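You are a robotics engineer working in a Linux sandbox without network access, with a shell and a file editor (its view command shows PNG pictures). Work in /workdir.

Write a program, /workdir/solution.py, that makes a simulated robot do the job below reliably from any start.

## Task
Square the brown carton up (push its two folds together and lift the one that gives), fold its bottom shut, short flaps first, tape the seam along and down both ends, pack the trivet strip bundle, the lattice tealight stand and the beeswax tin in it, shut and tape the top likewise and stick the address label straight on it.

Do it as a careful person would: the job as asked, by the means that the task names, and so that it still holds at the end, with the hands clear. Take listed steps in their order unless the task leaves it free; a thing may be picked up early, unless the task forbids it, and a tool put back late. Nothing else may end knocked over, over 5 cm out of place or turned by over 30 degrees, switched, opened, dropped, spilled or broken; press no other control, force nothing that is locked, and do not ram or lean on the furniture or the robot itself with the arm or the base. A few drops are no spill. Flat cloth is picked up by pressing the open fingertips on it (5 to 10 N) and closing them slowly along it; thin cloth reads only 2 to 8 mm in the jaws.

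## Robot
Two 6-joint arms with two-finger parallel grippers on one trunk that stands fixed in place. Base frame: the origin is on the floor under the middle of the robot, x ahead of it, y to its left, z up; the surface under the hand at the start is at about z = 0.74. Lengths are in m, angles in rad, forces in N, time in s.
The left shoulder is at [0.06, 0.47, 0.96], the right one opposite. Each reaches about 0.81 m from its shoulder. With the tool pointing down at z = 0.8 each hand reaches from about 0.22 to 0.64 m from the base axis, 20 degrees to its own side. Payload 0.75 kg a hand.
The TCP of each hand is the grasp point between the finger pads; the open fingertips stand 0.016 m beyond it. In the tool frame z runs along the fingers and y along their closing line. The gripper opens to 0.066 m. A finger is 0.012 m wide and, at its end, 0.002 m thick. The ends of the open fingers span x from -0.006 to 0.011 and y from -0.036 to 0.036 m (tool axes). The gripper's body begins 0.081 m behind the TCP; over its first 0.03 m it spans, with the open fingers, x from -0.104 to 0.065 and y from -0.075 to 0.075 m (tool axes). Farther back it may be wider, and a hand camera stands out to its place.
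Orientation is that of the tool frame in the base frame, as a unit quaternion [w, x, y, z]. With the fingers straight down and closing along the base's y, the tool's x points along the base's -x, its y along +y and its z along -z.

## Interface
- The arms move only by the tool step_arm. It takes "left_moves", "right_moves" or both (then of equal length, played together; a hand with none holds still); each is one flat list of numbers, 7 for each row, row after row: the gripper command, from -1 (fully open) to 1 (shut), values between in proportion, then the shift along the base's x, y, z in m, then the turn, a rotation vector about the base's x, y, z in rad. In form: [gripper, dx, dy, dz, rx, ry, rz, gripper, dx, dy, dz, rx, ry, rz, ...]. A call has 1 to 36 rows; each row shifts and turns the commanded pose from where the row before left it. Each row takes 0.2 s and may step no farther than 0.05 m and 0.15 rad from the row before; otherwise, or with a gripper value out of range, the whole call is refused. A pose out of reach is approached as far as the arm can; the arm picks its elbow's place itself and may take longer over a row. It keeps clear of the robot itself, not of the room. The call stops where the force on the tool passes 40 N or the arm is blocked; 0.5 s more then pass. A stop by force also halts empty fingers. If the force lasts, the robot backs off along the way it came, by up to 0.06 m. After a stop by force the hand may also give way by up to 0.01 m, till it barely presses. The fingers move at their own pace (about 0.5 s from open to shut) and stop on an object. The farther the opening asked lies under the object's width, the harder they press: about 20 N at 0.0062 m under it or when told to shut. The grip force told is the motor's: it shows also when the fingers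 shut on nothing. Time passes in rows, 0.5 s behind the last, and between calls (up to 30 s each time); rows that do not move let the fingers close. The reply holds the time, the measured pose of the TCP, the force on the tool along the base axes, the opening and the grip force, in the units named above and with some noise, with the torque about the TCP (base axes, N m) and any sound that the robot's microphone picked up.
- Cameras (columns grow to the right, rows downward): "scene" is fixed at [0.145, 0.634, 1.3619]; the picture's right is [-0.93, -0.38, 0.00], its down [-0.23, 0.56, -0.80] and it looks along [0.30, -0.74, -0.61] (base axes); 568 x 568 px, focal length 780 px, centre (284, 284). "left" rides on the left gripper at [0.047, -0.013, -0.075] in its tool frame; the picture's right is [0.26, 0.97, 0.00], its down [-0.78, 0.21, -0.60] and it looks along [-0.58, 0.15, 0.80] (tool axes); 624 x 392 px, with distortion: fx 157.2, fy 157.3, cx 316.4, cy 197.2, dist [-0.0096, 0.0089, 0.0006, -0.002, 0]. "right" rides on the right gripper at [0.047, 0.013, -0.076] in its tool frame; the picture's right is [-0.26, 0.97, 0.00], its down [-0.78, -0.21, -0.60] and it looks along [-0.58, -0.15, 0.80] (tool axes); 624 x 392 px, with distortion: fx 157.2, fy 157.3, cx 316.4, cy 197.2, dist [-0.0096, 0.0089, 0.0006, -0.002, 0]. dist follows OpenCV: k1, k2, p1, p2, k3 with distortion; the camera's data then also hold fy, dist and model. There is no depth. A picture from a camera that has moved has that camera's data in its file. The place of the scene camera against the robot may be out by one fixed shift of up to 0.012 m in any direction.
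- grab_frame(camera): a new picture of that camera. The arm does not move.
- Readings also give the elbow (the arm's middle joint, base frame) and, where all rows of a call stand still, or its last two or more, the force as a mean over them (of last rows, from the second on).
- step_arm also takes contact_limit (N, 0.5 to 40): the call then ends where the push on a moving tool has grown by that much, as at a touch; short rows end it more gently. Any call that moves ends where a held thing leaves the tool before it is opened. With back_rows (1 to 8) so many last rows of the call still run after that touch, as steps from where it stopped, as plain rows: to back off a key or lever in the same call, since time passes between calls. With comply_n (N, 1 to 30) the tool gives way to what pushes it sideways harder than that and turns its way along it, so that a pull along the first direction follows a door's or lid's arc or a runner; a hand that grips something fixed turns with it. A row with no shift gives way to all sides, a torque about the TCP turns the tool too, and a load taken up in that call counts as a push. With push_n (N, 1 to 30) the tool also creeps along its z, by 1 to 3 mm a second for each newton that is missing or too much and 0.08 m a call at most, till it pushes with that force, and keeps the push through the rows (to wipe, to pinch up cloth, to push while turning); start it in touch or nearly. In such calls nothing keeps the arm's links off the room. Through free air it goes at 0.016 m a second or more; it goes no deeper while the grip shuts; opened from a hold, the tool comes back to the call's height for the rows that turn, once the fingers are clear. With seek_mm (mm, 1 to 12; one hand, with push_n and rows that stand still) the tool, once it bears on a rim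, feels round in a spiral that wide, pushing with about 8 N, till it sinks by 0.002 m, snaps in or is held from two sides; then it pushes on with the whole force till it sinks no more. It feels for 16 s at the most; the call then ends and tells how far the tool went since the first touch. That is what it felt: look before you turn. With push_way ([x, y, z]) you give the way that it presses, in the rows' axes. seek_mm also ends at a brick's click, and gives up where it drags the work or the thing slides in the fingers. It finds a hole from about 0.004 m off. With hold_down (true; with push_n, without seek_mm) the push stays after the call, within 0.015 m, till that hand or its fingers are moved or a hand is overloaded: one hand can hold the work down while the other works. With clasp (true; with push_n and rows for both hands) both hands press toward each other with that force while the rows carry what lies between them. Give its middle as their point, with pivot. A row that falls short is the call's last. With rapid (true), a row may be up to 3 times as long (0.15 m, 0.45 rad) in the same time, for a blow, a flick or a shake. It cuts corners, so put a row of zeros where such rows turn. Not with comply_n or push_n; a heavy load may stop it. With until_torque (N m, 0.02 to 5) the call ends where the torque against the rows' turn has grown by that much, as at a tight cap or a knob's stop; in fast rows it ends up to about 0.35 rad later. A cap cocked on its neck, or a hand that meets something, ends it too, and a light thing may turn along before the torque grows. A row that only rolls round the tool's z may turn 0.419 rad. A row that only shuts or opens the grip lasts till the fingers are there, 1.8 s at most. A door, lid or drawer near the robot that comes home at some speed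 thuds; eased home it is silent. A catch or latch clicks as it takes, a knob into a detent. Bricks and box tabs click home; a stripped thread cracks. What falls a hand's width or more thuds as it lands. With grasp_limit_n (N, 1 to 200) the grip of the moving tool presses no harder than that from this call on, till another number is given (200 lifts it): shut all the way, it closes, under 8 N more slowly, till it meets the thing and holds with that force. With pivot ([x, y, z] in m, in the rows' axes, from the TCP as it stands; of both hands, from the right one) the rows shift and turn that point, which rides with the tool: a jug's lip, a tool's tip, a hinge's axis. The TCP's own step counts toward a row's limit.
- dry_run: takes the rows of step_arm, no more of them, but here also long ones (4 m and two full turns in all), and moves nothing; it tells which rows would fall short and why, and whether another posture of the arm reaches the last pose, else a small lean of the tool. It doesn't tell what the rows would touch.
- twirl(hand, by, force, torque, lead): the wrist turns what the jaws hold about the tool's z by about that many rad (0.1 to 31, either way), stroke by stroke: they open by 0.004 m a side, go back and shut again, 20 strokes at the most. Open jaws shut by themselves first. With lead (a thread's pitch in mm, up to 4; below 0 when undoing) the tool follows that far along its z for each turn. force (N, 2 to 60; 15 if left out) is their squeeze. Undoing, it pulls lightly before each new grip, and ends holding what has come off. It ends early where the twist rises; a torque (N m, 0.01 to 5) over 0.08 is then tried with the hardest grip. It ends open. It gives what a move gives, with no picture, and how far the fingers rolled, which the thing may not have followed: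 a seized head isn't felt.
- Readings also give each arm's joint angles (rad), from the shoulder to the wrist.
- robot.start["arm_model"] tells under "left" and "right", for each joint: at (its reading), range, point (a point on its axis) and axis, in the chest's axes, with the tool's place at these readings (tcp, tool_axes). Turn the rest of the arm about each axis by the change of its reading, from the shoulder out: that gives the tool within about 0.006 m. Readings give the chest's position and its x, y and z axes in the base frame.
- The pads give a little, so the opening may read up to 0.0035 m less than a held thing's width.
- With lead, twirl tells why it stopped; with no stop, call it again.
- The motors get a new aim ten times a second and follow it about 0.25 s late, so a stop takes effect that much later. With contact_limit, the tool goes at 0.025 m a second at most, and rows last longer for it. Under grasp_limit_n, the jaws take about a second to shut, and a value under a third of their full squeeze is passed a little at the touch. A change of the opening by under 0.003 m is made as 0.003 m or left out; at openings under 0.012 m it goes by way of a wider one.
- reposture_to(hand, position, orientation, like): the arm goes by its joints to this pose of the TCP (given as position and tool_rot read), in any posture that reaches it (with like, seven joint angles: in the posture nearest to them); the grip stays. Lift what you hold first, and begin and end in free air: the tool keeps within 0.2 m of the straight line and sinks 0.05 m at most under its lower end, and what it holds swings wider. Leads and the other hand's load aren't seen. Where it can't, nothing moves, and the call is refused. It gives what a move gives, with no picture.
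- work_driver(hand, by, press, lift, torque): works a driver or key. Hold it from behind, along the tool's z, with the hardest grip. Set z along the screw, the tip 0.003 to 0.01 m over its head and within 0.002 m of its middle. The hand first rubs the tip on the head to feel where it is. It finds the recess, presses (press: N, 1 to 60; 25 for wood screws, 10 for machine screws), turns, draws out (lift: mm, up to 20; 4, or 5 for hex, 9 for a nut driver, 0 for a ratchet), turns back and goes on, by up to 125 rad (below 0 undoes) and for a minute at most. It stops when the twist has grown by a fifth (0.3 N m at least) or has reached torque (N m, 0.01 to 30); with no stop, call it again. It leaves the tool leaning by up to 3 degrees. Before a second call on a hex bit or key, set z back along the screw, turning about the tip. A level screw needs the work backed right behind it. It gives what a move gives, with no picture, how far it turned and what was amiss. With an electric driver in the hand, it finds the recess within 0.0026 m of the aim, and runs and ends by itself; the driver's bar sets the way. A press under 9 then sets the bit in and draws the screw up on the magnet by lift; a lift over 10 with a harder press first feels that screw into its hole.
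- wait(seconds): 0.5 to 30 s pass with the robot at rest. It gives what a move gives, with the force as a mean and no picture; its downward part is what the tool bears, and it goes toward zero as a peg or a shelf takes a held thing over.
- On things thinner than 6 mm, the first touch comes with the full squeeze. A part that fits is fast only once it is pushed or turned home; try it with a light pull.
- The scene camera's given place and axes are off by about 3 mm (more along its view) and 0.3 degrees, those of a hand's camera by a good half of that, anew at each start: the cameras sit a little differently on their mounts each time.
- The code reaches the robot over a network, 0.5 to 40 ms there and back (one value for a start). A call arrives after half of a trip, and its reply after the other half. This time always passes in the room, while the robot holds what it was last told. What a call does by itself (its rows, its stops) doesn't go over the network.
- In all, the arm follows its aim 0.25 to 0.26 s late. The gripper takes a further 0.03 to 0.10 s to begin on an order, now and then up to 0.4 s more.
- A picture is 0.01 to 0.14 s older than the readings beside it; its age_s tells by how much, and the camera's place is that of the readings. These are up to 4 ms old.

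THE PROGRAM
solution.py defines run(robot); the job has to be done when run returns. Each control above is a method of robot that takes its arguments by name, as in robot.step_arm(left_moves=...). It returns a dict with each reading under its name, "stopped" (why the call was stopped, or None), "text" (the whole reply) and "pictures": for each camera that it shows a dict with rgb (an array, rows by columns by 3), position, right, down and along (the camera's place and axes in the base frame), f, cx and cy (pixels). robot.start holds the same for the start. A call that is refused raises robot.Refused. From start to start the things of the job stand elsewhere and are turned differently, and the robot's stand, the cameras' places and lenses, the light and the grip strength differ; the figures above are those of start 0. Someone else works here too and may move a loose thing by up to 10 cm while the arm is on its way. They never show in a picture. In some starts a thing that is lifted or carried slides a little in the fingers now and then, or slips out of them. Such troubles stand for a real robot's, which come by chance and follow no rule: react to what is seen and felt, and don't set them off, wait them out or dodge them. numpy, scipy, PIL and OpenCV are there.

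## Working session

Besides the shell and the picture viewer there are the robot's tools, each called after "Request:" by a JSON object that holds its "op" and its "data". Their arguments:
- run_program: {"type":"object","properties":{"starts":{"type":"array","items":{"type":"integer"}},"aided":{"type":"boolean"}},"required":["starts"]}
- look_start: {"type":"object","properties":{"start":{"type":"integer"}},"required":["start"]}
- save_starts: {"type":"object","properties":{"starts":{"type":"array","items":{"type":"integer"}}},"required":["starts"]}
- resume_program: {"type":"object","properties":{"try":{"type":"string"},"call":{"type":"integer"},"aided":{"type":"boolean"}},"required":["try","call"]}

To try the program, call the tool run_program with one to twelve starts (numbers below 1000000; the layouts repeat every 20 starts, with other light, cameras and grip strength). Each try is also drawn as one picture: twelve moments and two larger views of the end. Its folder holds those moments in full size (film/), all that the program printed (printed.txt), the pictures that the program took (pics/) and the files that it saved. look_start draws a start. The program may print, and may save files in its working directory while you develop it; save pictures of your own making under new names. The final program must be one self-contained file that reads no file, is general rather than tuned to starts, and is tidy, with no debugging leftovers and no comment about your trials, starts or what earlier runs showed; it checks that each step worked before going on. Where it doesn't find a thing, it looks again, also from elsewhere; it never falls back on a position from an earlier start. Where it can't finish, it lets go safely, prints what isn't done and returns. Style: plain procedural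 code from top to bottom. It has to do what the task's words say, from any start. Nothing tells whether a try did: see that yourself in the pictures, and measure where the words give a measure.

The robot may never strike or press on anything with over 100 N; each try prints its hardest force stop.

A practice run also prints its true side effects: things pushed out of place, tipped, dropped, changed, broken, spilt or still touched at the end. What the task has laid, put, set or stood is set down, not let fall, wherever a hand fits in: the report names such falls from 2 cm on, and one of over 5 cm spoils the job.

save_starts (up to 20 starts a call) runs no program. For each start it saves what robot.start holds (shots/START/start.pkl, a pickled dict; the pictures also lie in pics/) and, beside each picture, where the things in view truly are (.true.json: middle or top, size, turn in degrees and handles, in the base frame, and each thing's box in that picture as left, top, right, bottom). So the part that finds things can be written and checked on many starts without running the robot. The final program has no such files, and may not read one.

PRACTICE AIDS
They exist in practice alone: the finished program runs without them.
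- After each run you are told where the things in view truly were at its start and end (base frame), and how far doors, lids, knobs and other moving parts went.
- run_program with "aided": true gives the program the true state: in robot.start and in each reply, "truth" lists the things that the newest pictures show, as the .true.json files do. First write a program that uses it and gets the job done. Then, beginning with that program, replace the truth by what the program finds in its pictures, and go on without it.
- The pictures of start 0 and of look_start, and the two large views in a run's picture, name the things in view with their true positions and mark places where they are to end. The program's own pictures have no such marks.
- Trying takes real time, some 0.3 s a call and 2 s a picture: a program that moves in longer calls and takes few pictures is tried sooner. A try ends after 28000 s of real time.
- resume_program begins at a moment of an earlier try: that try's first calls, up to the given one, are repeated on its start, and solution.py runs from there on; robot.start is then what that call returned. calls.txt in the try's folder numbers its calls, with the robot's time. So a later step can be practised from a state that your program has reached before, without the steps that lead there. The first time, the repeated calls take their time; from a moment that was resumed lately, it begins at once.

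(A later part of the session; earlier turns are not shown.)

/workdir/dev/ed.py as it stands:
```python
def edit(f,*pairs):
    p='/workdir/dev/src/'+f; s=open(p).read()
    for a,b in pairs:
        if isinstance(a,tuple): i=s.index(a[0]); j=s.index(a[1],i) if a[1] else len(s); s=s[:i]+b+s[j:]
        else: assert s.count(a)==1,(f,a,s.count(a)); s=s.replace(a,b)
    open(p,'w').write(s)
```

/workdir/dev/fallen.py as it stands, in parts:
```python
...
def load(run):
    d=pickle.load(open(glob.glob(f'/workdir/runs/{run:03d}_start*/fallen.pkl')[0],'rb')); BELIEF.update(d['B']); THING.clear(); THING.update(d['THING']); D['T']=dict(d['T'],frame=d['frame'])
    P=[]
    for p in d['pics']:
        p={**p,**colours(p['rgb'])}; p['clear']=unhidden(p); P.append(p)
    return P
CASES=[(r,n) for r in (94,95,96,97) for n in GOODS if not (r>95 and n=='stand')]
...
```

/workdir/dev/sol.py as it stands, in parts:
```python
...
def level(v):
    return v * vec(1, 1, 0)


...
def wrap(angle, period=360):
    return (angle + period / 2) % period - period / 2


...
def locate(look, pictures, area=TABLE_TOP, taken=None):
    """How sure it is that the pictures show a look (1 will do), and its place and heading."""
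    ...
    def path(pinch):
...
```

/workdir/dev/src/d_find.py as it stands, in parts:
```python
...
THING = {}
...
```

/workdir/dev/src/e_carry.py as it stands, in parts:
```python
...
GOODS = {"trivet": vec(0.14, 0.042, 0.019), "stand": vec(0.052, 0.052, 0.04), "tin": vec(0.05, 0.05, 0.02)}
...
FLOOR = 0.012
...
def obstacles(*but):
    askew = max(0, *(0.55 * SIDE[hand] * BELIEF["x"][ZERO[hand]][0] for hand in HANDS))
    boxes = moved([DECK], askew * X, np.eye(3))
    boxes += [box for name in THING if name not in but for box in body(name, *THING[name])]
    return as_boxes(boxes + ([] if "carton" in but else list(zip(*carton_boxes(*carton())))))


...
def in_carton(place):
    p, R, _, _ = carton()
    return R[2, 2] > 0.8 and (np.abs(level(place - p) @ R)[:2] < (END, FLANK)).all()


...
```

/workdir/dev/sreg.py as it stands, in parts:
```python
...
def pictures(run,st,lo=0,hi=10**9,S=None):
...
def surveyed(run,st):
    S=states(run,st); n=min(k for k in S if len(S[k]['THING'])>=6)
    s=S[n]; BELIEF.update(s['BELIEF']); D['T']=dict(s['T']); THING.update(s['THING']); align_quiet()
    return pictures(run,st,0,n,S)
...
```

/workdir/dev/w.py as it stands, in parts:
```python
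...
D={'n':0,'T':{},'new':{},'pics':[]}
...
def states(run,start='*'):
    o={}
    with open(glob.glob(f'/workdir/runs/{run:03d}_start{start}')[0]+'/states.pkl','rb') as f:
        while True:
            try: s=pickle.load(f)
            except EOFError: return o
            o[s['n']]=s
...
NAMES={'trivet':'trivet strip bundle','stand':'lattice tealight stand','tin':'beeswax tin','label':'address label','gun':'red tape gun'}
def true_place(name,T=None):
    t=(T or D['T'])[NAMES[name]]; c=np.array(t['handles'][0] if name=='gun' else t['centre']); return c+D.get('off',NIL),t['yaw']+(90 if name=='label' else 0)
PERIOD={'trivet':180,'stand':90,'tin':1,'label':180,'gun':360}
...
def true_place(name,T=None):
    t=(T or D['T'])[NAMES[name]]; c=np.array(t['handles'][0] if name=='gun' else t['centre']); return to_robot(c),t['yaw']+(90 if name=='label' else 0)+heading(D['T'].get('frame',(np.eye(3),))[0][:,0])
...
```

```bash
cd /workdir && wc -l dev/src/*.py && cat dev/src/d_find.py
```

```text
    83 dev/src/a_geometry.py
   345 dev/src/b_arm.py
   405 dev/src/c_vision.py
   217 dev/src/d_find.py
   312 dev/src/e_carry.py
   232 dev/src/f_carton.py
   168 dev/src/g_flaps.py
   204 dev/src/h_tape.py
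   109 dev/src/i_pack.py
   109 dev/src/j_label.py
   114 dev/src/z_run.py
  2298 total
# ---------------------------------------------------------------- finding things

SURVEY = {
    "left": ((-0.5, 0.3, 0.9, -0.1, 1.9, 1.5), (-0.6, 0.0, 1.9, -0.9, 0.7, 0.6),
             (-1.1, 0.7, 0.8, 0.0, 1.5, 0.6), (-1.2, 0.2, 1.8, 0.7, 0.4, -1.0),
             (-1.0, 0.2, 1.8, -0.7, 0.6, -1.7)),
    "right": ((-0.3, -0.1, 1.6, -0.2, 1.8, -2.1), (-0.9, 0.2, 2.0, 0.7, 1.7, 0.3),
              (0.0, -0.3, 2.4, 1.0, 0.9, -1.0), (0.6, 0.2, 1.0, -0.3, 1.8, -1.7),
              (0.6, 0.2, 1.4, -0.2, 1.7, -0.4), (0.9, 0.3, 1.4, -0.1, 1.3, 1.0))}


def survey(turn):
    """Pictures of the whole table from many sides, first by one hand and then by the other."""
    pictures = []
    travel({hand: vec(*HOME[hand], 0, 1.5, 0) for hand in HANDS}, dict.fromkeys(HANDS, OPEN))
    for hand in HANDS:
        for q in SURVEY[hand]:
            swing({hand: [vec(*q) + vec(0, 0, 0, turn, 0, 0)] * 2})
            pictures.append(take(hand))
        pictures.append(take("scene"))
        go_home(hand)
    return pictures


def patch(middle, half_x, half_y, cell):
    """A level grid of points."""
    x, y = (cell * np.arange(-int(half / cell), int(half / cell) + 1) for half in (half_x, half_y))
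    return level(middle) + np.stack(np.meshgrid(x, y, [0], indexing="ij"), -1)[:, :, 0]


def mosaic(pictures, colour, points):
    """How much of a colour the pictures show at the points, the steeper views counting more."""
    total, weight = np.zeros((2, *points.shape[:-1]))
    walls = carton_boxes(*carton())
    for picture in pictures:
        eye, axes = camera_pose(picture)
        rays = (points - eye) @ axes
        steep = (eye[2] - points[..., 2]) / np.linalg.norm(rays, axis=-1)
        pixels = project(picture, rays)
        seen = lookup(picture["clear"], pixels) * (rays[..., 2] > 0.03) * (steep > 0.35) * steep ** 2
        if upper_flaps():
            seen[seen > 0] *= ~hidden(rays[seen > 0], seen_from(walls, eye, axes))
        total += seen * lookup(picture[colour], pixels)
        weight += seen
    return total / (weight + 1e-6)


def oblong(length, width, x0=0, y0=0):
    return lambda x, y: np.maximum(np.abs(x - x0) - length / 2, np.abs(y - y0) - width / 2)


def disc(radius, x0=0, y0=0):
    return lambda x, y: np.hypot(x - x0, y - y0) - radius


def pair(shape):
    return lambda x, y: shape(np.abs(x), y)


def without(shape, cut):
    return lambda x, y: np.maximum(shape(x, y), -cut(x, y))


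# A look has the merit from which a match is sure, its extent, the headings to try and a list
# of (colour, height, outline); an outline gives the distance to its edge.
LOOKS = {
    "carton": (0, 0.24, range(-180, 0, 3), [("card", 0.005, oblong(LENGTH + WIDTH, 2 * (HINGE[0] + FLAP)))]),
    "trivet": (0.5, 0.09, range(-90, 90, 6), [("wood", 0.019, pair(oblong(0.046, 0.042, 0.047))),
                                              ("white", 0.019, oblong(0.048, 0.042))]),
    "fallen trivet": (0.4, 0.09, range(-90, 90, 6), [("wood", 0.038, pair(oblong(0.046, 0.022, 0.047))),
                                                     ("white", 0.038, oblong(0.048, 0.022))]),
    "stand": (0.24, 0.05, range(0, 90, 10), [("white", 0.022, disc(0.018))] + [
        ("wood", height, without(oblong(0.052, 0.052), oblong(0.04, 0.04))) for height in (0.004, 0.038)]),
    "fallen stand": (0.45, 0.05, range(-90, 90, 10), [("wood", height, oblong(0.054, 0.046))
                                                      for height in (0.01, 0.046)]),
    "tin": (0.4, 0.035, [0], [("yellow", 0.02, disc(0.02))]),
    "fallen tin": (0.55, 0.04, [0], [("white", 0.02, disc(0.025))]),
    "label": (0.55, 0.085, range(-90, 90, 5), [("white", 0.075, oblong(0.114, 0.076))]),
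    "leaflet": (0.3, 0.24, range(-30, 30, 3), [("white", 0.005, oblong(0.03, 0.42, 0.015))]),
    "gun": (0.45, 0.2, range(-180, 180, 4), [("red", 0.04, oblong(0.12, 0.022)),
                                             ("red", 0.054, disc(0.035, 0.13, 0.024))]),
    "fallen gun": (0.45, 0.2, range(-180, 180, 4), [
        ("red", 0.033, oblong(0.12, 0.022)),
        ("card", 0.04, without(disc(0.055, 0.13, -0.024), oblong(0.2, 0.08, 0.13)))])}
TABLE_TOP = vec(0.44, -0.22, 0), 0.34, 0.68


def best_match(look, pictures, area, cell, yaws, taken=None):
    """How well, where and at which heading a look best fits within an area, outside the taken boxes."""
    _, extent, _, layers = LOOKS[look]
    grid = patch(area[0], area[1] + extent, area[2] + extent, cell) + (TABLE + area[0][2]) * Z
    inside_area = (np.abs(grid - area[0])[..., :2] <= area[1:]).all(-1)
    if taken:
        inside_area[inside_area] = distances(grid[inside_area] + 0.01 * Z, taken) > 0.01
    views = [mosaic(pictures, colour, grid + height * Z) for colour, height, _ in layers]
    found = []
    for yaw in yaws:
        x, y, _ = np.moveaxis(patch(NIL, extent, extent, cell) @ about(Z, yaw), -1, 0)
        merit = 0
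        for view, (_, _, shape) in zip(views, layers):
            inside = ramp(shape(x, y), cell / 2, -cell / 2)
            border = (shape(x, y) < 0.006 + 0.1 * extent) - inside
            kernel = inside / inside.sum() - (0.5 if look == "carton" else 1) * border / border.sum()
            merit = merit + inside_area * cv2.filter2D(view, -1, kernel) / len(views)
        found.append((merit.max(), yaw, np.unravel_index(merit.argmax(), merit.shape)))
    merit, yaw, cell = max(found)
    return merit, grid[cell] - TABLE * Z, yaw


def locate(look, pictures, area=TABLE_TOP, taken=None):
    """How sure it is that the pictures show a look (1 will do), and its place and heading."""
    sure, _, yaws, _ = LOOKS[look]
    _, place, yaw = best_match(look, pictures, area, 0.004, yaws, taken)
    finer = yaw + np.arange(-6, 7) if len(yaws) > 1 else yaws
    merit, place, yaw = best_match(look, pictures, (place, 0.006, 0.006), 0.001, finer, taken)
    return merit / sure, place * (1, 1, area[0][2] > 0), yaw


def lying(yaw):
    """The axes of the carton when it lies on its front wall."""
    return np.column_stack([compass(yaw), -Z, compass(yaw + 90)])


def calibrate(pictures):
    """Finds the flat carton, either way round, and fits the arms and cameras to it."""
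    _, place, yaw = best_match("carton", pictures, (vec(0.35, -0.22, 0), 0.2, 0.3), 0.006, LOOKS["carton"][2])
    prior = np.diag(RIG_SPREAD ** -2)
    for hand in HANDS:
        J = jacobian(hand, vec(*HOME[hand], 0, 1.5, 0))
        prior[ZERO[hand], ZERO[hand]] += J.T @ J / 0.012 ** 2
    outcomes = []
    for turn in (0, 180):
        BELIEF.update(x=np.zeros(45))
        expect(place + (TABLE + CARD + WIDTH * sin(2) / 2) * Z, lying(yaw + turn), 2)
        for _ in range(2):
            BELIEF["P"] = np.pad(np.linalg.inv(prior), (0, 15))
            doubt(0.015, 3, rise=0.0002, tilt=0.05)
            scores = [observe(picture)["score"] for picture in pictures]
        outcomes.append((sum(scores), np.count_nonzero(scores), dict(BELIEF)))
    _, fitted, belief = max(outcomes, key=lambda outcome: outcome[0])
    BELIEF.update(belief)
    return fitted >= 7


THING = {}
FALLEN = set()


def find_everything():
    """Calibrates and notes where each thing is; looks round again if something is missing."""
    pictures, wanted = [], (*GOODS, "label", "leaflet", "gun")
    for turn in (0, 0.15):
        pictures += survey(turn)
        if calibrate(pictures):
            found = {name: locate(name, pictures) for name in wanted}
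            THING.update({name: seen[1:] for name, seen in found.items() if seen[0] > 1})
            if len(THING) == len(wanted):
                SITE["gun"] = THING["gun"]
                return
    raise RuntimeError(f"found only {list(THING)}")


def fit_carton(pictures, far=0.121):
    """Fits the carton to pictures, searching round if it is not in its place; tells how well it fits."""
    before = dict(BELIEF)
    share = explain(pictures)[0]
    if share < 0.68:
        near = dict(BELIEF)
        BELIEF.update(before, P=before["P"].copy())
        doubt(0.01, 4)
        widened = BELIEF["P"]
        if explain(pictures, [(NIL, 0), *brown_places(pictures, far)])[0] > max(share + 0.06, 0.55):
            before["P"] = widened
        elif share > 0.42:
            BELIEF.update(near)
        else:
            BELIEF.update(before)
            return 0
    for flap in upper_flaps():
        uncovered = flap % 2 == 0 or carton()[3][upper_flaps()[:2]].min() < 30
        if uncovered and before["P"].diagonal()[FLAPS][flap] > 9:
            BELIEF["x"][FLAPS][flap] = flap_angle(flap, pictures)
    BELIEF.update(x=np.r_[before["x"][:CARTON.start], BELIEF["x"][CARTON]], P=before["P"])
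    return explain(pictures)[0]


def look(*cameras, unless=None, far=0.121, **doubts):
    """Brings the belief about the carton up to date and gives the pictures.

    unless is the place, axes and corner angle that the carton has if the last step failed.
    """
    pictures = [take(camera) for camera in cameras or HANDS]
    other = {**BELIEF, "x": BELIEF["x"].copy(), "P": BELIEF["P"].copy()}
    doubt(**doubts)
    share = fit_carton(pictures, far)
    if share < 0.68 and unless:
        first = dict(BELIEF)
        BELIEF.update(other)
        expect(*unless[:3])
        doubt(0.01, 4)
        if fit_carton(pictures) > share:
            raise RuntimeError("the carton has stayed as it was")
        BELIEF.update(first)
    if not share:
        raise RuntimeError("the carton is not to be seen where it should be")
    return pictures


def look_from_above():
    """Finds the carton and its flaps again after a mishap."""
    views = {hand: (SITE["spot"] + vec(0, 0.2 * SIDE[hand], 1.06), frame(-Z - 0.8 * SIDE[hand] * Y, Z), OPEN)
             for hand in HANDS}
    reach({hand: [view] for hand, view in views.items()})
    unsure = [flap for flap in upper_flaps() if carton()[3][flap] < 88]
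    look(far=0.35, slide=0.01, yaw=5, corner=3 * (carton()[2] > 10), flaps=dict.fromkeys(unsure, 6))
```

```bash
cd /workdir && cat dev/src/e_carry.py dev/src/z_run.py; cat dev/fallen.py; cat /tmp/t3.py; cat /tmp/main_solution.py
```

```text
# ---------------------------------------------------------------- carrying the goods

GOODS = {"trivet": vec(0.14, 0.042, 0.019), "stand": vec(0.052, 0.052, 0.04), "tin": vec(0.05, 0.05, 0.02)}
GRIP_HEIGHT = {"trivet": 0.023, "stand": 0.039, "tin": 0.022}
SYMMETRY = {"trivet": 180, "stand": 90, "tin": 30}
FLOOR = 0.012
LEANS = (0, 10, -10, 20, -20, 30, -30, 40, -40, 50, -50)


def block(middle, size):
    """A box that stands on the point middle."""
    return middle + size[2] / 2 * Z, np.eye(3), size / 2


def body(name, place, yaw):
    """The boxes of a thing. Its place is on the floor under it, the table's height being 0."""
    if name == "label":
        yaw = wrap(yaw, 180)
        parts = [block(0.026 * X, vec(0.116, 0.12, 0.076)), block(NIL, vec(0.116, 0.078, 0.076))]
    elif name == "gun":
        left = -Y if name in FALLEN else Y
        parts = [block(NIL, vec(0.13, 0.03, 0.044)), block(0.125 * X + 0.024 * left, vec(0.12, 0.11, 0.058)),
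                 block(0.21 * X - 0.02 * left, vec(0.08, 0.055, 0.058))]
    elif name == "leaflet":
        parts = [(vec(0.097 + s * 0.046, 0, 0.133), about(Y, -20 * s), vec(0.003, 0.21, 0.141)) for s in (1, -1)]
    elif name == "tin":
        parts = [(0.01 * Z, about(Z, a), GOODS[name] * vec(0.49, 0.13, 0.5)) for a in range(0, 180, 30)]
    else:
        parts = [block(NIL, GOODS[name])]
    return moved(parts, place + TABLE * Z, about(Z, yaw))


def obstacles(*but):
    askew = max(0, *(0.55 * SIDE[hand] * BELIEF["x"][ZERO[hand]][0] for hand in HANDS))
    boxes = moved([DECK], askew * X, np.eye(3))
    boxes += [box for name in THING if name not in but for box in body(name, *THING[name])]
    return as_boxes(boxes + ([] if "carton" in but else list(zip(*carton_boxes(*carton())))))


def outline(boxes):
    boxes = as_boxes(boxes)
    return placed(edge_points(np.maximum(boxes[2], 0.005), 0.01), boxes)


def distances(points, boxes):
    """How near each of the points comes to the boxes."""
    beyond = np.abs((points - boxes[0][:, None]) @ boxes[1]) - boxes[2][:, None]
    return (np.linalg.norm(np.maximum(beyond, 0), axis=-1) + np.minimum(beyond.max(-1), 0)).min(0)


def clearance(points, boxes):
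    return distances(points, boxes).min()


@functools.lru_cache(None)
def hand_points(gap):
    return outline(hand_boxes(gap))


def hand_room(p, R, boxes, points=hand_points(OPEN)):
    points = points @ R.T + p
    near = np.linalg.norm(np.maximum(np.abs(((p - boxes[0])[:, None] @ boxes[1])[:, 0]) - boxes[2], 0), axis=1) < 0.2
    return clearance(points, [column[near] for column in boxes]) if near.any() else 0.1


def grasps(hand, name, place, yaw, lean, boxes):
    """The poses, with their room, in which a hand can hold a good at a place.

    In the carton the hand may also tilt sideways, so that the good lands on one edge first.
    """
    found = []
    tight = place[2] > 0
    tilts = (0, 8, -8, 14, -14) if tight else (0,)
    points = hand_points(GOODS[name][1] + 0.008 if tight else OPEN)
    for way, tilt in itertools.product(yaw + np.arange(0, 360, SYMMETRY[name]), tilts):
        R = about(compass(way), tilt) @ frame(sin(lean) * compass(way) - cos(lean) * Z, compass(way))
        p = place + (TABLE + GRIP_HEIGHT[name] + GOODS[name][1] / 2 * abs(sin(tilt))) * Z - 0.0025 * R[:, 0]
        if postures(hand, p + 0.07 * Z, R) and postures(hand, p, R):
            found.append((hand_room(p, R, boxes, points) - 0.00005 * abs(tilt), p, R))
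    return sorted((g for g in found if g[0] > (0.0045 if tight else 0.003)), key=lambda g: -g[0])


def carry_path(start, end, height, turn):
    """Down to one grasp, up to a height, across while turning about the upright, and down to the other."""
    across = [(level(start[0] + t * (end[0] - start[0])) + height * Z, about(Z, t * turn) @ start[1])
              for t in np.r_[0, shares(max(np.linalg.norm(end[0] - start[0]) / 0.025, abs(turn) / 7))]]
    return [(start[0] + 0.07 * Z, start[1]), start, *across, (across[-1][0], end[1]), end]


def route(hand, name, origin, starts, ends, boxes):
    """The room, path and turn of the best way from one of some grasps to one of some others."""
    pairs = sorted(itertools.product(starts[:4], ends[:4]), key=lambda pair: -min(pair[0][0], pair[1][0]))
    for (room, *start), (other, *end) in pairs:
        short = wrap(heading(end[1][:, 1]) - heading(start[1][:, 1]))
        points = np.vstack([hand_points(OPEN), (outline(body(name, *origin)) - start[0]) @ start[1]])
        heights = [(start[0][2] + 0.024, 0.012), (0.87, 0.005), (0.965, 0.005)][int(origin[0][2] > 0):]
        for turn, (height, margin) in itertools.product((short, short - 360 * np.sign(short)), heights):
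            path = carry_path(start, end, height, turn)
            if abs(turn) < 230 and all(hand_room(*aim, boxes, points) > margin for aim in path[-3:1:-1]):
                if best_posture(hand, path)[0] > 0.02:
                    return min(room, other, 0.016), path, turn
    return 0, None, 0


def plan_carry(name, targets):
    """The best way found of taking a good to one of the targets, which come in order of merit."""
    boxes = obstacles(name)
    picks = {(hand, lean): grasps(hand, name, *THING[name], lean, boxes) for hand in HANDS for lean in LEANS}
    best = (0, None)
    for rank, target in enumerate(itertools.islice(targets, 60) if any(picks.values()) else []):
        for (hand, lean), starts in picks.items():
            worth = 1 - abs(lean) / 160 - rank / 80
            if starts and worth * min(starts[0][0], 0.016) > best[0]:
                ends = grasps(hand, name, *target, lean, boxes)
                room, path, turn = route(hand, name, THING[name], starts, ends, boxes)
                if worth * room > best[0]:
                    best = worth * room, (hand, path, (target[0], THING[name][1] + turn))
    return best[1]


def overhead(hand, p, R):
    """The highest pose over a given one that is worth going to and within reach."""
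    usable = [q for q in postures(hand, p, R) if leeway(hand, [(p, R)], q) > -0.06]
    for up in np.arange(0.98 - p[2], 0, -0.02):
        if usable and all(leeway(hand, [(p + (up + 0.02) * Z, R)], q) > -0.1 for q in usable):
            return p + up * Z, R
    return p, R


def refind(name, pictures):
    """Tells whether the pictures show a thing in its place, and notes that place more exactly."""
    place, yaw = THING[name]
    sure, *seen = locate("fallen " * (name in FALLEN) + name, pictures, (place, 0.02, 0.02))
    if sure > 1 and np.linalg.norm(seen[0] - place) < 0.018:
        THING[name] = seen[0], yaw + wrap(seen[1] - yaw, SYMMETRY.get(name, 360)) * (name != "tin")
        return True
    return False


def in_carton(place):
    p, R, _, _ = carton()
    return R[2, 2] > 0.8 and (np.abs(level(place - p) @ R)[:2] < (END, FLANK)).all()


def search_views(near):
    """Postures from which to look for a thing, those nearest to a place first."""
    views = [(hand, vec(*q)) for hand in HANDS for q in SURVEY[hand]]
    for hand, side in itertools.product(HANDS, (X, -X)):
        merit, q = best_posture(hand, [(near + Z, frame(-Z, side))])
        views += [(hand, q)] * int(merit > 0.05)
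    views = [view for view in views if hand_room(*forward(*view), obstacles()) > 0.025]
    return sorted(views, key=lambda view: np.linalg.norm(level(forward(*view)[0]) - near))


def search_for(name):
    """Looks from ever more sides for a thing that has been moved or has fallen."""
    pictures, last = [], level(THING[name][0])
    looks = [look for look in (name, "fallen " + name) if look in LOOKS]
    for hand, q in search_views(level(carton()[0]) if in_carton(last) else last):
        stand_back(OTHER[hand])
        travel({hand: q}, {hand: OPEN})
        pictures.append(take(hand))
        go_home(hand)
        if len(pictures) > 2:
            area = (last, 0.16, 0.16) if len(pictures) < 7 else TABLE_TOP
            found = [locate(look, pictures, area, obstacles(name, "carton")) for look in looks]
            sure, place, yaw = max(found, key=lambda seen: seen[0])
            if sure > 1:
                THING[name] = place + FLOOR * in_carton(place) * Z, yaw
                (FALLEN.add if sure > found[0][0] else FALLEN.discard)(name)
                for other in GOODS:
                    refind(other, pictures)
                return
    raise RuntimeError(f"the {name} is lost")


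def jaw_gap(name, grasp):
    """The opening that leaves as much room round a good as beside the fingers, and that room."""
    width, boxes = GOODS[name][1], obstacles(name)
    return max((min((gap - width) / 2, hand_room(*grasp, boxes, hand_points(gap))), gap)
               for gap in np.arange(OPEN, width + 0.007, -0.004))[::-1]


def carry(name, find_targets):
    """Takes a good to one of the targets; tells whether any of them was within reach."""
    confirmed = False
    for _ in range(6):
        plan = plan_carry(name, find_targets())
        if not plan:
            return False
        hand, path, target = plan
        place, yaw = THING[name]
        stand_back(OTHER[hand])
        reach({hand: [(*overhead(hand, *path[0]), OPEN)] + path})
        go({hand: (*path[0], jaw_gap(name, path[1])[0] if place[2] else OPEN)})
        seen = refind(name, [take(hand)]) or confirmed
        turn = about(Z, THING[name][1] - yaw)
        start = THING[name][0] + turn @ (path[1][0] - place), turn @ path[1][1]
        path = carry_path(start, path[-1], path[2][0][2], target[1] - THING[name][1])
        fits = leeway(hand, path, ARM[hand]["q"]) > 0 and jaw_gap(name, start)[1] > 0.002
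        arrived = seen and fits and pick_and_put(hand, name, path, target)
        go({hand: overhead(hand, ARM[hand]["p"], ARM[hand]["R"])}, step=0.02)
        go_home(hand)
        if arrived:
            return True
        if fits or not seen:
            search_for(name)
            confirmed = not seen and np.linalg.norm(THING[name][0] - place) < 0.008
    raise RuntimeError(f"the {name} could not be carried")


def follow_carton(hand, end):
    """Looks at the carton past the load; gives the pose that lies in it as end did."""
    p, R, _, _ = carton()
    doubt(0.002, 1)
    fit_carton([take(hand)])
    turn = about(Z, heading(carton()[1][:, 0]) - heading(R[:, 0]))
    return level(carton()[0]) + turn @ (end[0] - level(p)), turn @ end[1]


def pick_and_put(hand, name, path, target):
    """Grips gently, carries, sets down and lets go; tells whether the good came all the way."""
    def holding():
        return np.abs(opening(hand) - GOODS[name]).min() < 0.006

    height, (end, R), arrived = path[2][0][2], path[-1], False
    go({hand: (*path[0], jaw_gap(name, path[1])[0])})
    settle(hand, within=0.002)
    back = inverse(hand, *path[2], ARM[hand]["q"])
    try:
        go({hand: path[1]}, step=0.015, free=False)
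        go({hand: (None, None, 0)}, still=3, grasp_limit_n=12)
        if holding():
            ARM[hand]["load"] = moved(moved(body(name, *THING[name]), -path[1][0], np.eye(3)), NIL, path[1][1].T)
            go({hand: path[2]}, step=0.02)
            play({hand: path[3:-1]})
            if target[0][2]:
                end, R = follow_carton(hand, path[-1])
                go({hand: (level(end) + height * Z, R)})
                go({hand: (end + 0.07 * Z,)}, step=0.02)
            settle(hand, within=0.002)
            go({hand: (end + 0.008 * Z,)}, step=0.015, free=False)
            if lag(hand)[2] < 0.006:
                settle(hand, within=0.002)
            arrived = holding()
            go({hand: (end - 0.002 * Z,)}, step=0.004, free=False)
    except RuntimeError:
        arrived = False
        if holding():
            go({hand: (level(ARM[hand]["p"]) + height * Z,)})
            swing({hand: [back]})
            go({hand: path[1]}, step=0.015, free=False)
    if ARM[hand]["load"]:
        THING[name] = (target[0] + level(end - path[-1][0]), target[1]) if arrived else (level(pose(hand)[0]), 0)
    ARM[hand]["load"] = []
    go({hand: (None, None, min(opening(hand) + 0.011, OPEN) if arrived else OPEN)}, still=1, grasp_limit_n=200)
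    return arrived


def table_places(name, wish, busy=None):
    """Free places for a good among the other things, the nearest to the wished one first."""
    others = obstacles(name)
    leftmost = THING["label"][0][1] + 0.1
    shape = outline(body(name, NIL, 0))
    places = [vec(x, y, 0) for x in np.arange(0.26, 0.61, 0.02) for y in np.arange(leftmost - 0.03, -0.3, -0.02)]
    for place in sorted(places, key=lambda place: np.linalg.norm(place - wish)):
        for yaw in {"trivet": (0, 45, 90, 135), "stand": (0, 45), "tin": (0,)}[name]:
            points = shape @ about(Z, yaw).T + place
            on_table = points[:, 0].min() > 0.225 and points[:, 1].max() < leftmost
            if on_table and clearance(points, others) > 0.012 and (busy is None or clearance(points, busy) > 0.007):
                yield place, yaw


def bring(name, find_targets):
    """Takes a good to one of the targets, if need be by way of places nearer to both arms."""
    def nearer():
        now = np.linalg.norm(THING[name][0] - middle)
        return itertools.takewhile(lambda place: np.linalg.norm(place[0] - middle) < now - 0.04, table_places(name, middle))

    middle = SITE["spot"] + vec(-0.04, 0.19, 0)
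    while not carry(name, find_targets):
        if not carry(name, nearer):
            return False
    return True


def make_room(busy):
    """Moves aside those goods that are in the way, or that the standing carton would hem in."""
    def in_reach(name, place):
        shell = block(SITE["spot"] + TABLE * Z, vec(0.27, 2 * END, 0.17))
        boxes = as_boxes([*zip(*obstacles("carton", *GOODS)), shell])
        return any(room > 0.008 and best_posture("left", [(p, R), (p + 0.11 * Z, R)])[0] > 0.1
                   for lean in LEANS[:7] for room, p, R in grasps("left", name, *place, lean, boxes))

    def better_places(name):
        return lambda: (place for place in table_places(name, THING[name][0], busy) if in_reach(name, place))

    def in_the_way():
        return [name for name in GOODS if clearance(outline(body(name, *THING[name])), busy) < 0.005]

    hemmed_in = [name for name in GOODS if name not in in_the_way() and not in_reach(name, THING[name])]
    for _ in range(3 * len(GOODS)):
        if any(bring(name, better_places(name)) for name in in_the_way()):
            continue
        if hemmed_in:
            bring(hemmed_in[-1], better_places(hemmed_in.pop()))
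        elif not any(bring(name, lambda: table_places(name, THING[name][0], busy)) for name in in_the_way()):
            break
    if in_the_way():
        raise RuntimeError(f"there is no room to put the {in_the_way()[0]} aside")


# ---------------------------------------------------------------- the job

def begin(robot):
    LINK.update(robot=robot, reading=robot.start)
    BELIEF.update(x=np.zeros(45), P=np.zeros((45, 45)), axes=np.eye(3))
    for hand in HANDS:
        ARM[hand] = {"gap": OPEN, "bias": np.zeros(6), "load": []}
        adopt(hand)


def let_go():
    """Stops pushing, lays the gun down if it is held, and takes the open hands up and away."""
    if GUN and ARM["right"]["gap"] == 0 and opening("right") > 0.015:
        with contextlib.suppress(RuntimeError):
            go({"right": gun_aim(0.28, 0.04, 8)}, step=0.02, free=False)
        put_gun()
    elif GUN:
        THING["gun"] = level(fingertips("right") + 0.1 * pose("right")[1][:, 2]), 0
    for hand in HANDS:
        with contextlib.suppress(RuntimeError):
            p, R = pose(hand)
            go({hand: (p - 0.03 * R[:, 2] + 0.02 * Z, R)}, step=0.01, free=False)
            go({hand: overhead(hand, ARM[hand]["p"], R)}, step=0.02, free=False)
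        swing({hand: [at_home(hand, ARM[hand]["q"])]}, {hand: OPEN})
        reposture(hand, ARM[hand]["q"])


def recover():
    """After a mishap: lets go, finds the carton anew and puts the gun and the carton back."""
    let_go()
    look_from_above()
    if GUN:
        fetch_gun()
    if upper_flaps() and carton()[3].min() > -30:
        strayed = np.linalg.norm(level(carton()[0]) - SITE["spot"]) > 0.025
        if strayed or hinge(upper_flap(Y))[1][1] < cos(12):
            with contextlib.suppress(RuntimeError):
                turn_carton(upper_flap(Y))


def insist(step, *arguments, tries=5):
    for attempt in range(1, tries + 1):
        try:
            if attempt > 1:
                recover()
            return step(*arguments)
        except RuntimeError as trouble:
            if attempt == tries:
                raise
            print(f"Trying again, as {trouble}.")


def turn(quarters):
    for _ in range(quarters):
        insist(turn_carton, upper_flap(-X))


def square_up():
    make_room(plan_site())
    insist(open_folds)
    insist(roll_over, onto_flaps, -Z)


def fold_shut():
    insist(crease_short_flaps)
    turn(1)
    insist(crease_long_flaps)
    turn(1)


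def fold_bottom():
    insist(start_short_flaps)
    fold_shut()


def tape_seam():
    insist(tape_half)
    turn(2)
    insist(tape_half)


def turn_over():
    insist(roll_over, onto_side, X)
    insist(roll_over, onto_bottom, Z)


def fill():
    SITE["spot"] = USUAL_SPOT
    insist(turn_carton, upper_flap(Y))
    insist(splay)
    insist(pack)
    insist(unsplay)


def put_label_on():
    stick_label(*insist(take_label, tries=3))


STEPS = (("find the things", find_everything), ("square the carton up", square_up),
         ("fold the bottom shut", fold_bottom), ("tape the bottom", tape_seam),
         ("turn the carton over", turn_over), ("pack the goods", fill), ("fold the top shut", fold_shut),
         ("tape the top", tape_seam), ("stick the label on", put_label_on))


def run(robot):
    begin(robot)
    for done, (_, step) in enumerate(STEPS):
        try:
            step()
        except RuntimeError as trouble:
            print(f"Stopped, as {trouble}. Not done: {', '.join(name for name, _ in STEPS[done:])}.")
            break
    with contextlib.suppress(RuntimeError):
        let_go()
import sys; sys.path.insert(0,'/workdir/dev')
from w import *
def load(run):
    d=pickle.load(open(glob.glob(f'/workdir/runs/{run:03d}_start*/fallen.pkl')[0],'rb')); BELIEF.update(d['B']); THING.clear(); THING.update(d['THING']); D['T']=dict(d['T'],frame=d['frame'])
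    P=[]
    for p in d['pics']:
        p={**p,**colours(p['rgb'])}; p['clear']=unhidden(p); P.append(p)
    return P
CASES=[(r,n) for r in (94,95,96,97) for n in GOODS if not (r>95 and n=='stand')]
if __name__=='__main__':
    from PIL import Image
    rows=[]; last=None
    for r,n in CASES:
        if r!=last: P=load(r); last=r
        c,yaw=true_place(n); best=[]
        for i,p in enumerate(P):
            eye,ax=camera_pose(p); ray=((c-eye)@ax)[None]
            if in_frame(p,ray)[0] and lookup(p['clear'],project(p,ray))[0]>.9 and not hidden(ray,seen_from(carton_boxes(*carton()),eye,ax))[0]: best.append(((eye[2]-c[2])/np.linalg.norm(ray)**2,i,project(p,ray)[0]))
        best.sort(key=lambda b:-b[0]); print(r,n,D['T'][NAMES[n]]['tilt'],[b[1] for b in best])
        row=[]
        for _,i,(u,v) in (best*2)[:2]:
            p=P[i]; cl=np.dstack([p['wood'],p['yellow'],p['white']])*255
            for im in (p['rgb'],cl.astype('u1')): row.append(cv2.resize(cv2.getRectSubPix(np.ascontiguousarray(im),(80,80),(float(u),float(v))),(150,150),interpolation=cv2.INTER_CUBIC))
        rows.append(np.hstack(row))
    Image.fromarray(np.hstack([np.vstack(rows[:5]),np.vstack(rows[5:])])).save('/tmp/a.png')
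import sys; sys.path.insert(0,'/workdir/dev')
from fallen import *
from sreg import pictures
last=None
for r,n in CASES:
    if r!=last: P=load(r); last=r; base=dict(THING)
    THING.clear(); THING.update(base)
    for g in GOODS:
        c,yaw=true_place(g); THING[g]=(level(c)+FLOOR*in_carton(c)*Z,yaw)
    c,yaw=true_place(n); o='%d %s tilt %d in %d:'%(r,n,D['T'][NAMES[n]]['tilt'],in_carton(c))
    for sel in ((7,8,3),(7,8,3,5,1,2)):
        for look in (n,'fallen '+n):
            s,p,y=locate(look,[P[i] for i in sel],(level(c)+vec(0.03,-0.04,0),0.16,0.16),obstacles(n,'carton')); o+='  %.2f %s %d'%(s,((p-c)[:2]*1000).round(),wrap(y-yaw,PERIOD[n]))
        o+=' |'
    print(o)
S=states(91,49); ns=sorted(S); BELIEF.update(S[430]['BELIEF']); THING.clear(); THING.update(S[430]['THING']); D['T']=S[430]['T']; P=pictures(91,49,397,430,S); c,yaw=true_place('trivet'); print(len(P),c,yaw)
for k in (3,len(P)):
  for look in ('trivet','fallen trivet'):
    s,p,y=locate(look,P[:k],(level(c),0.16,0.16),obstacles('trivet','carton')); print(look,'%.2f'%s,((p-c)[:2]*1000).round(),wrap(y-yaw,180))
import sys; sys.path.insert(0,'/workdir/dev')
from w import *
run=guard(sol.run)
```

```bash
cd /workdir && cat > /tmp/e1.py <<'EOF'
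import sys; sys.path.insert(0,'/workdir/dev')
from ed import edit
edit('e_carry.py',
('''            found = [locate(look, pictures, area, obstacles(name, "carton")) for look in looks]
            sure, place, yaw = max(found, key=lambda seen: seen[0])
            if sure > 1:
                THING[name] = place + FLOOR * in_carton(place) * Z, yaw
                (FALLEN.add if sure > found[0][0] else FALLEN.discard)(name)
''','''            found = [locate(look, pictures, area, obstacles(name, "carton")) for look in looks]
            place = max(found, key=lambda seen: seen[0])[1]
            if in_carton(place):
                found = [locate(look, pictures, (place + FLOOR * Z, 0.03, 0.03)) for look in looks]
            sure, place, yaw = max(found, key=lambda seen: seen[0])
            if sure > 1:
                THING[name] = place, yaw
                (FALLEN.add if sure > found[0][0] else FALLEN.discard)(name)
'''))
EOF
python3 /tmp/e1.py; dev/build; cat > /tmp/t3b.py <<'EOF'
import sys; sys.path.insert(0,'/workdir/dev')
from fallen import *
from sreg import pictures
last=None
def two(n,P,c,yaw):
    looks=(n,'fallen '+n)
    found=[locate(look,P,(level(c)+vec(0.03,-0.04,0),0.16,0.16),obstacles(n,'carton')) for look in looks]
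    place=max(found,key=lambda s:s[0])[1]
    if in_carton(place): found=[locate(look,P,(place+FLOOR*Z,0.03,0.03)) for look in looks]
    return ''.join('  %.2f %s %d'%(s,((p-c)[:2]*1000).round(),wrap(y-yaw,PERIOD[n])) for s,p,y in found)
for r,n in CASES:
    if r!=last: P=load(r); last=r; base=dict(THING)
    THING.clear(); THING.update(base)
    for g in GOODS:
        c,yaw=true_place(g); THING[g]=(level(c)+FLOOR*in_carton(c)*Z,yaw)
    c,yaw=true_place(n); o='%d %s tilt %d in %d:'%(r,n,D['T'][NAMES[n]]['tilt'],in_carton(c))
    for sel in ((7,8,3),(7,8,3,5,1,2)):
        o+=two(n,[P[i] for i in sel],c,yaw)+' |'
    print(o)
S=states(91,49); ns=sorted(S); BELIEF.update(S[430]['BELIEF']); THING.clear(); THING.update(S[430]['THING']); D['T']=S[430]['T']; P=pictures(91,49,397,430,S); c,yaw=true_place('trivet'); print(len(P),c,yaw)
for k in (3,len(P)): print(two('trivet',P[:k],c,yaw))
EOF
python3 /tmp/t3b.py; cat dev/sreg.py
```

```text
94 trivet tilt 3 in 1:  1.17 [ 3. -1.] 0  1.30 [13. -4.] 1 |  1.16 [ 3. -1.] 0  1.19 [12. -4.] 0 |
94 stand tilt 90 in 0:  1.35 [ 6. -6.] -1  1.52 [ 3. -2.] -2 |  1.11 [ 5. -6.] -1  1.42 [ 3. -2.] 0 |
94 tin tilt 81 in 1:  0.45 [ 5. -2.] 0  0.45 [36. 34.] 0 |  0.43 [ 6. -3.] 0  0.61 [36. 37.] 0 |
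95 trivet tilt 180 in 1:  1.36 [1. 0.] 0  1.17 [7. 2.] 4 |  1.33 [1. 0.] 0  1.08 [7. 3.] 4 |
95 stand tilt 90 in 0:  1.31 [5. 2.] 1  1.52 [3. 0.] 0 |  1.11 [5. 2.] 1  1.50 [3. 0.] 0 |
95 tin tilt 0 in 1:  1.44 [ 2. -2.] 0  0.33 [ 2. -2.] 0 |  1.44 [ 2. -2.] 0  0.33 [ 2. -2.] 0 |
96 trivet tilt 57 in 1:  0.41 [1. 9.] -7  0.54 [6. 7.] 0 |  0.39 [ 1. 10.] -8  0.50 [6. 7.] 1 |
96 tin tilt 180 in 0:  0.06 [ 30. -36.] 0  1.54 [4. 0.] 0 |  0.08 [ 35. -36.] 0  1.56 [4. 0.] 0 |
97 trivet tilt 180 in 1:  1.14 [2. 0.] 0  0.99 [9. 0.] -2 |  1.20 [1. 1.] 0  0.92 [8. 2.] 0 |
97 tin tilt 0 in 0:  1.80 [ 2. -1.] 0  0.53 [ 3. -1.] 0 |  1.61 [ 3. -1.] 0  0.43 [ 3. -1.] 0 |
9 [0.3756 0.076  0.761 ] 134.35105742570204
  1.15 [ 6. -2.] 0  2.06 [ 2. -3.] 0
  1.02 [ 8. -4.] -1  2.06 [ 3. -3.] 0
"""offline check of locate() on all stored surveys"""
import sys; sys.path.insert(0,'/workdir/dev')
from w import *
import json, w
from multiprocessing import Pool
def pictures(run,st,lo=0,hi=10**9,S=None):
    d='/workdir/runs/%03d_start%s'%(run,st); S=S or states(run,st)
    ns=[int(l.split()[0]) for l in open(d+'/calls.txt') if 'grab_frame' in l]
    fs=[f for f in sorted(glob.glob(d+'/pics/*.png'),key=lambda f:int(os.path.basename(f).split('_')[0])) if not os.path.basename(f).startswith('000')]
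    out=[]
    for n,f in zip(ns,fs):
        if lo<=n<=hi:
            shot=json.load(open(f[:-3]+'json')); shot['rgb']=cv2.imread(f)[...,::-1].copy(); cam=f.split('_')[-1][:-4]
            LINK['reading']=S[n]['reading']; ARM.update(S[n]['ARM']); [ARM[h].setdefault('load',[]) for h in HANDS]
            c=sol.call; sol.call=lambda *a,**k:{'pictures':{cam:shot}}; out.append({**w._take(cam),'n':n}); sol.call=c
    return out
def surveyed(run,st):
    S=states(run,st); n=min(k for k in S if len(S[k]['THING'])>=6)
    s=S[n]; BELIEF.update(s['BELIEF']); D['T']=dict(s['T']); THING.update(s['THING']); align_quiet()
    return pictures(run,st,0,n,S)
def align_quiet():
    import io,contextlib
    with contextlib.redirect_stdout(io.StringIO()): align()
CASES=[(int(os.path.basename(d)[:3]),d.split('start')[1]) for d in sorted(glob.glob('/workdir/runs/08[5-7]_*'))]
```

```bash
cd /workdir && sed -i 's/"fallen trivet": (0.4, 0.09/"fallen trivet": (0.55, 0.09/' dev/src/d_find.py && dev/build && cat > /tmp/t4.py <<'EOF'
import sys; sys.path.insert(0,'/workdir/dev')
from sreg import *
C=[(int(os.path.basename(d)[:3]),d.split('start')[1]) for d in sorted(glob.glob('/workdir/runs/08[5-9]_*')+glob.glob('/workdir/runs/091_*'))]
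def one(c):
    try:
        P=surveyed(*c)
    except Exception as e: return '%s %s'%(c,repr(e)[:60])
    if len(P)<10: return '%s few'%(c,)
    o='%s:'%(c,)
    for n in (*GOODS,'label','leaflet','gun'):
        s,p,y=locate(n,P); o+=' %s %.2f/%d'%(n[:3],s,1000*np.linalg.norm(p-THING[n][0]))
    return o
with Pool(8) as p:
    for o in p.imap(one,C): print(o)
EOF
nproc; timeout 550 python3 /tmp/t4.py
```

```text
2
(85, '41'): tri 1.46/0 sta 1.83/0 tin 1.77/0 lab 1.50/0 lea 1.63/0 gun 1.54/0
(85, '42'): tri 1.45/0 sta 1.87/0 tin 1.67/1 lab 1.44/0 lea 1.85/1 gun 1.61/1
(85, '46'): tri 1.53/0 sta 1.83/1 tin 1.53/0 lab 1.51/0 lea 1.87/0 gun 1.67/0
(85, '47'): tri 1.49/0 sta 1.39/5 tin 1.64/0 lab 1.54/0 lea 1.88/0 gun 1.80/0
(85, '50'): tri 1.52/0 sta 1.87/1 tin 1.87/0 lab 1.42/0 lea 1.87/0 gun 1.63/0
(85, '53'): tri 1.55/0 sta 1.79/1 tin 1.82/0 lab 1.52/0 lea 1.88/0 gun 1.70/1
(86, '25'): tri 1.57/0 sta 1.90/1 tin 1.79/0 lab 1.44/0 lea 1.88/0 gun 1.74/0
(86, '32'): tri 1.47/0 sta 1.77/1 tin 1.58/0 lab 1.57/0 lea 1.90/0 gun 1.68/0
(86, '41'): tri 1.47/0 sta 1.82/0 tin 1.78/0 lab 1.50/0 lea 1.63/1 gun 1.54/0
(86, '46'): tri 1.53/0 sta 1.85/0 tin 1.56/0 lab 1.51/0 lea 1.87/0 gun 1.67/0
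(86, '47'): tri 1.48/0 sta 1.31/5 tin 1.67/0 lab 1.54/0 lea 1.87/0 gun 1.80/0
(86, '50'): tri 1.52/0 sta 1.88/0 tin 1.86/0 lab 1.43/0 lea 1.88/0 gun 1.63/0
(87, '25'): tri 1.58/0 sta 1.90/1 tin 1.78/0 lab 1.44/0 lea 1.87/0 gun 1.74/0
(87, '32'): tri 1.48/0 sta 1.73/1 tin 1.59/0 lab 1.58/0 lea 1.89/0 gun 1.68/0
(87, '43'): tri 1.57/0 sta 1.84/1 tin 1.74/0 lab 1.56/0 lea 1.86/0 gun 1.70/0
(87, '46'): tri 1.54/0 sta 1.84/0 tin 1.55/0 lab 1.52/0 lea 1.88/0 gun 1.67/0
(87, '47'): tri 1.49/0 sta 1.42/3 tin 1.66/0 lab 1.55/0 lea 1.88/0 gun 1.80/0
(87, '50'): tri 1.52/0 sta 1.83/1 tin 1.86/0 lab 1.43/0 lea 1.88/0 gun 1.63/1
(88, '0') FileNotFoundError(2, 'No such file or directory')
(89, '25'): tri 1.57/0 sta 1.89/0 tin 1.79/0 lab 1.44/0 lea 1.87/0 gun 1.75/0
(89, '35'): tri 1.48/0 sta 1.98/0 tin 1.84/0 lab 1.50/0 lea 1.75/0 gun 1.83/0
(89, '44'): tri 1.46/0 sta 1.70/0 tin 1.52/0 lab 1.41/0 lea 1.69/0 gun 1.84/0
(89, '46'): tri 1.54/0 sta 1.86/0 tin 1.55/0 lab 1.52/0 lea 1.87/2 gun 1.68/0
(89, '47'): tri 1.48/0 sta 1.41/1 tin 1.67/0 lab 1.54/0 lea 1.87/0 gun 1.80/0
(89, '50'): tri 1.51/0 sta 1.86/0 tin 1.87/0 lab 1.43/0 lea 1.89/0 gun 1.64/0
(91, '25'): tri 1.57/0 sta 1.88/0 tin 1.79/0 lab 1.44/0 lea 1.88/0 gun 1.75/0
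(91, '44'): tri 1.47/0 sta 1.71/0 tin 1.51/0 lab 1.42/0 lea 1.70/0 gun 1.84/0
(91, '47'): tri 1.48/0 sta 1.41/0 tin 1.67/0 lab 1.54/0 lea 1.86/0 gun 1.80/0
(91, '48'): tri 1.51/0 sta 2.05/0 tin 1.66/0 lab 1.49/0 lea 1.87/0 gun 1.78/0
(91, '49'): tri 1.58/0 sta 1.82/0 tin 1.61/0 lab 1.55/0 lea 1.88/0 gun 1.68/0
(91, '50'): tri 1.51/0 sta 1.86/0 tin 1.86/0 lab 1.43/0 lea 1.89/0 gun 1.63/0
```

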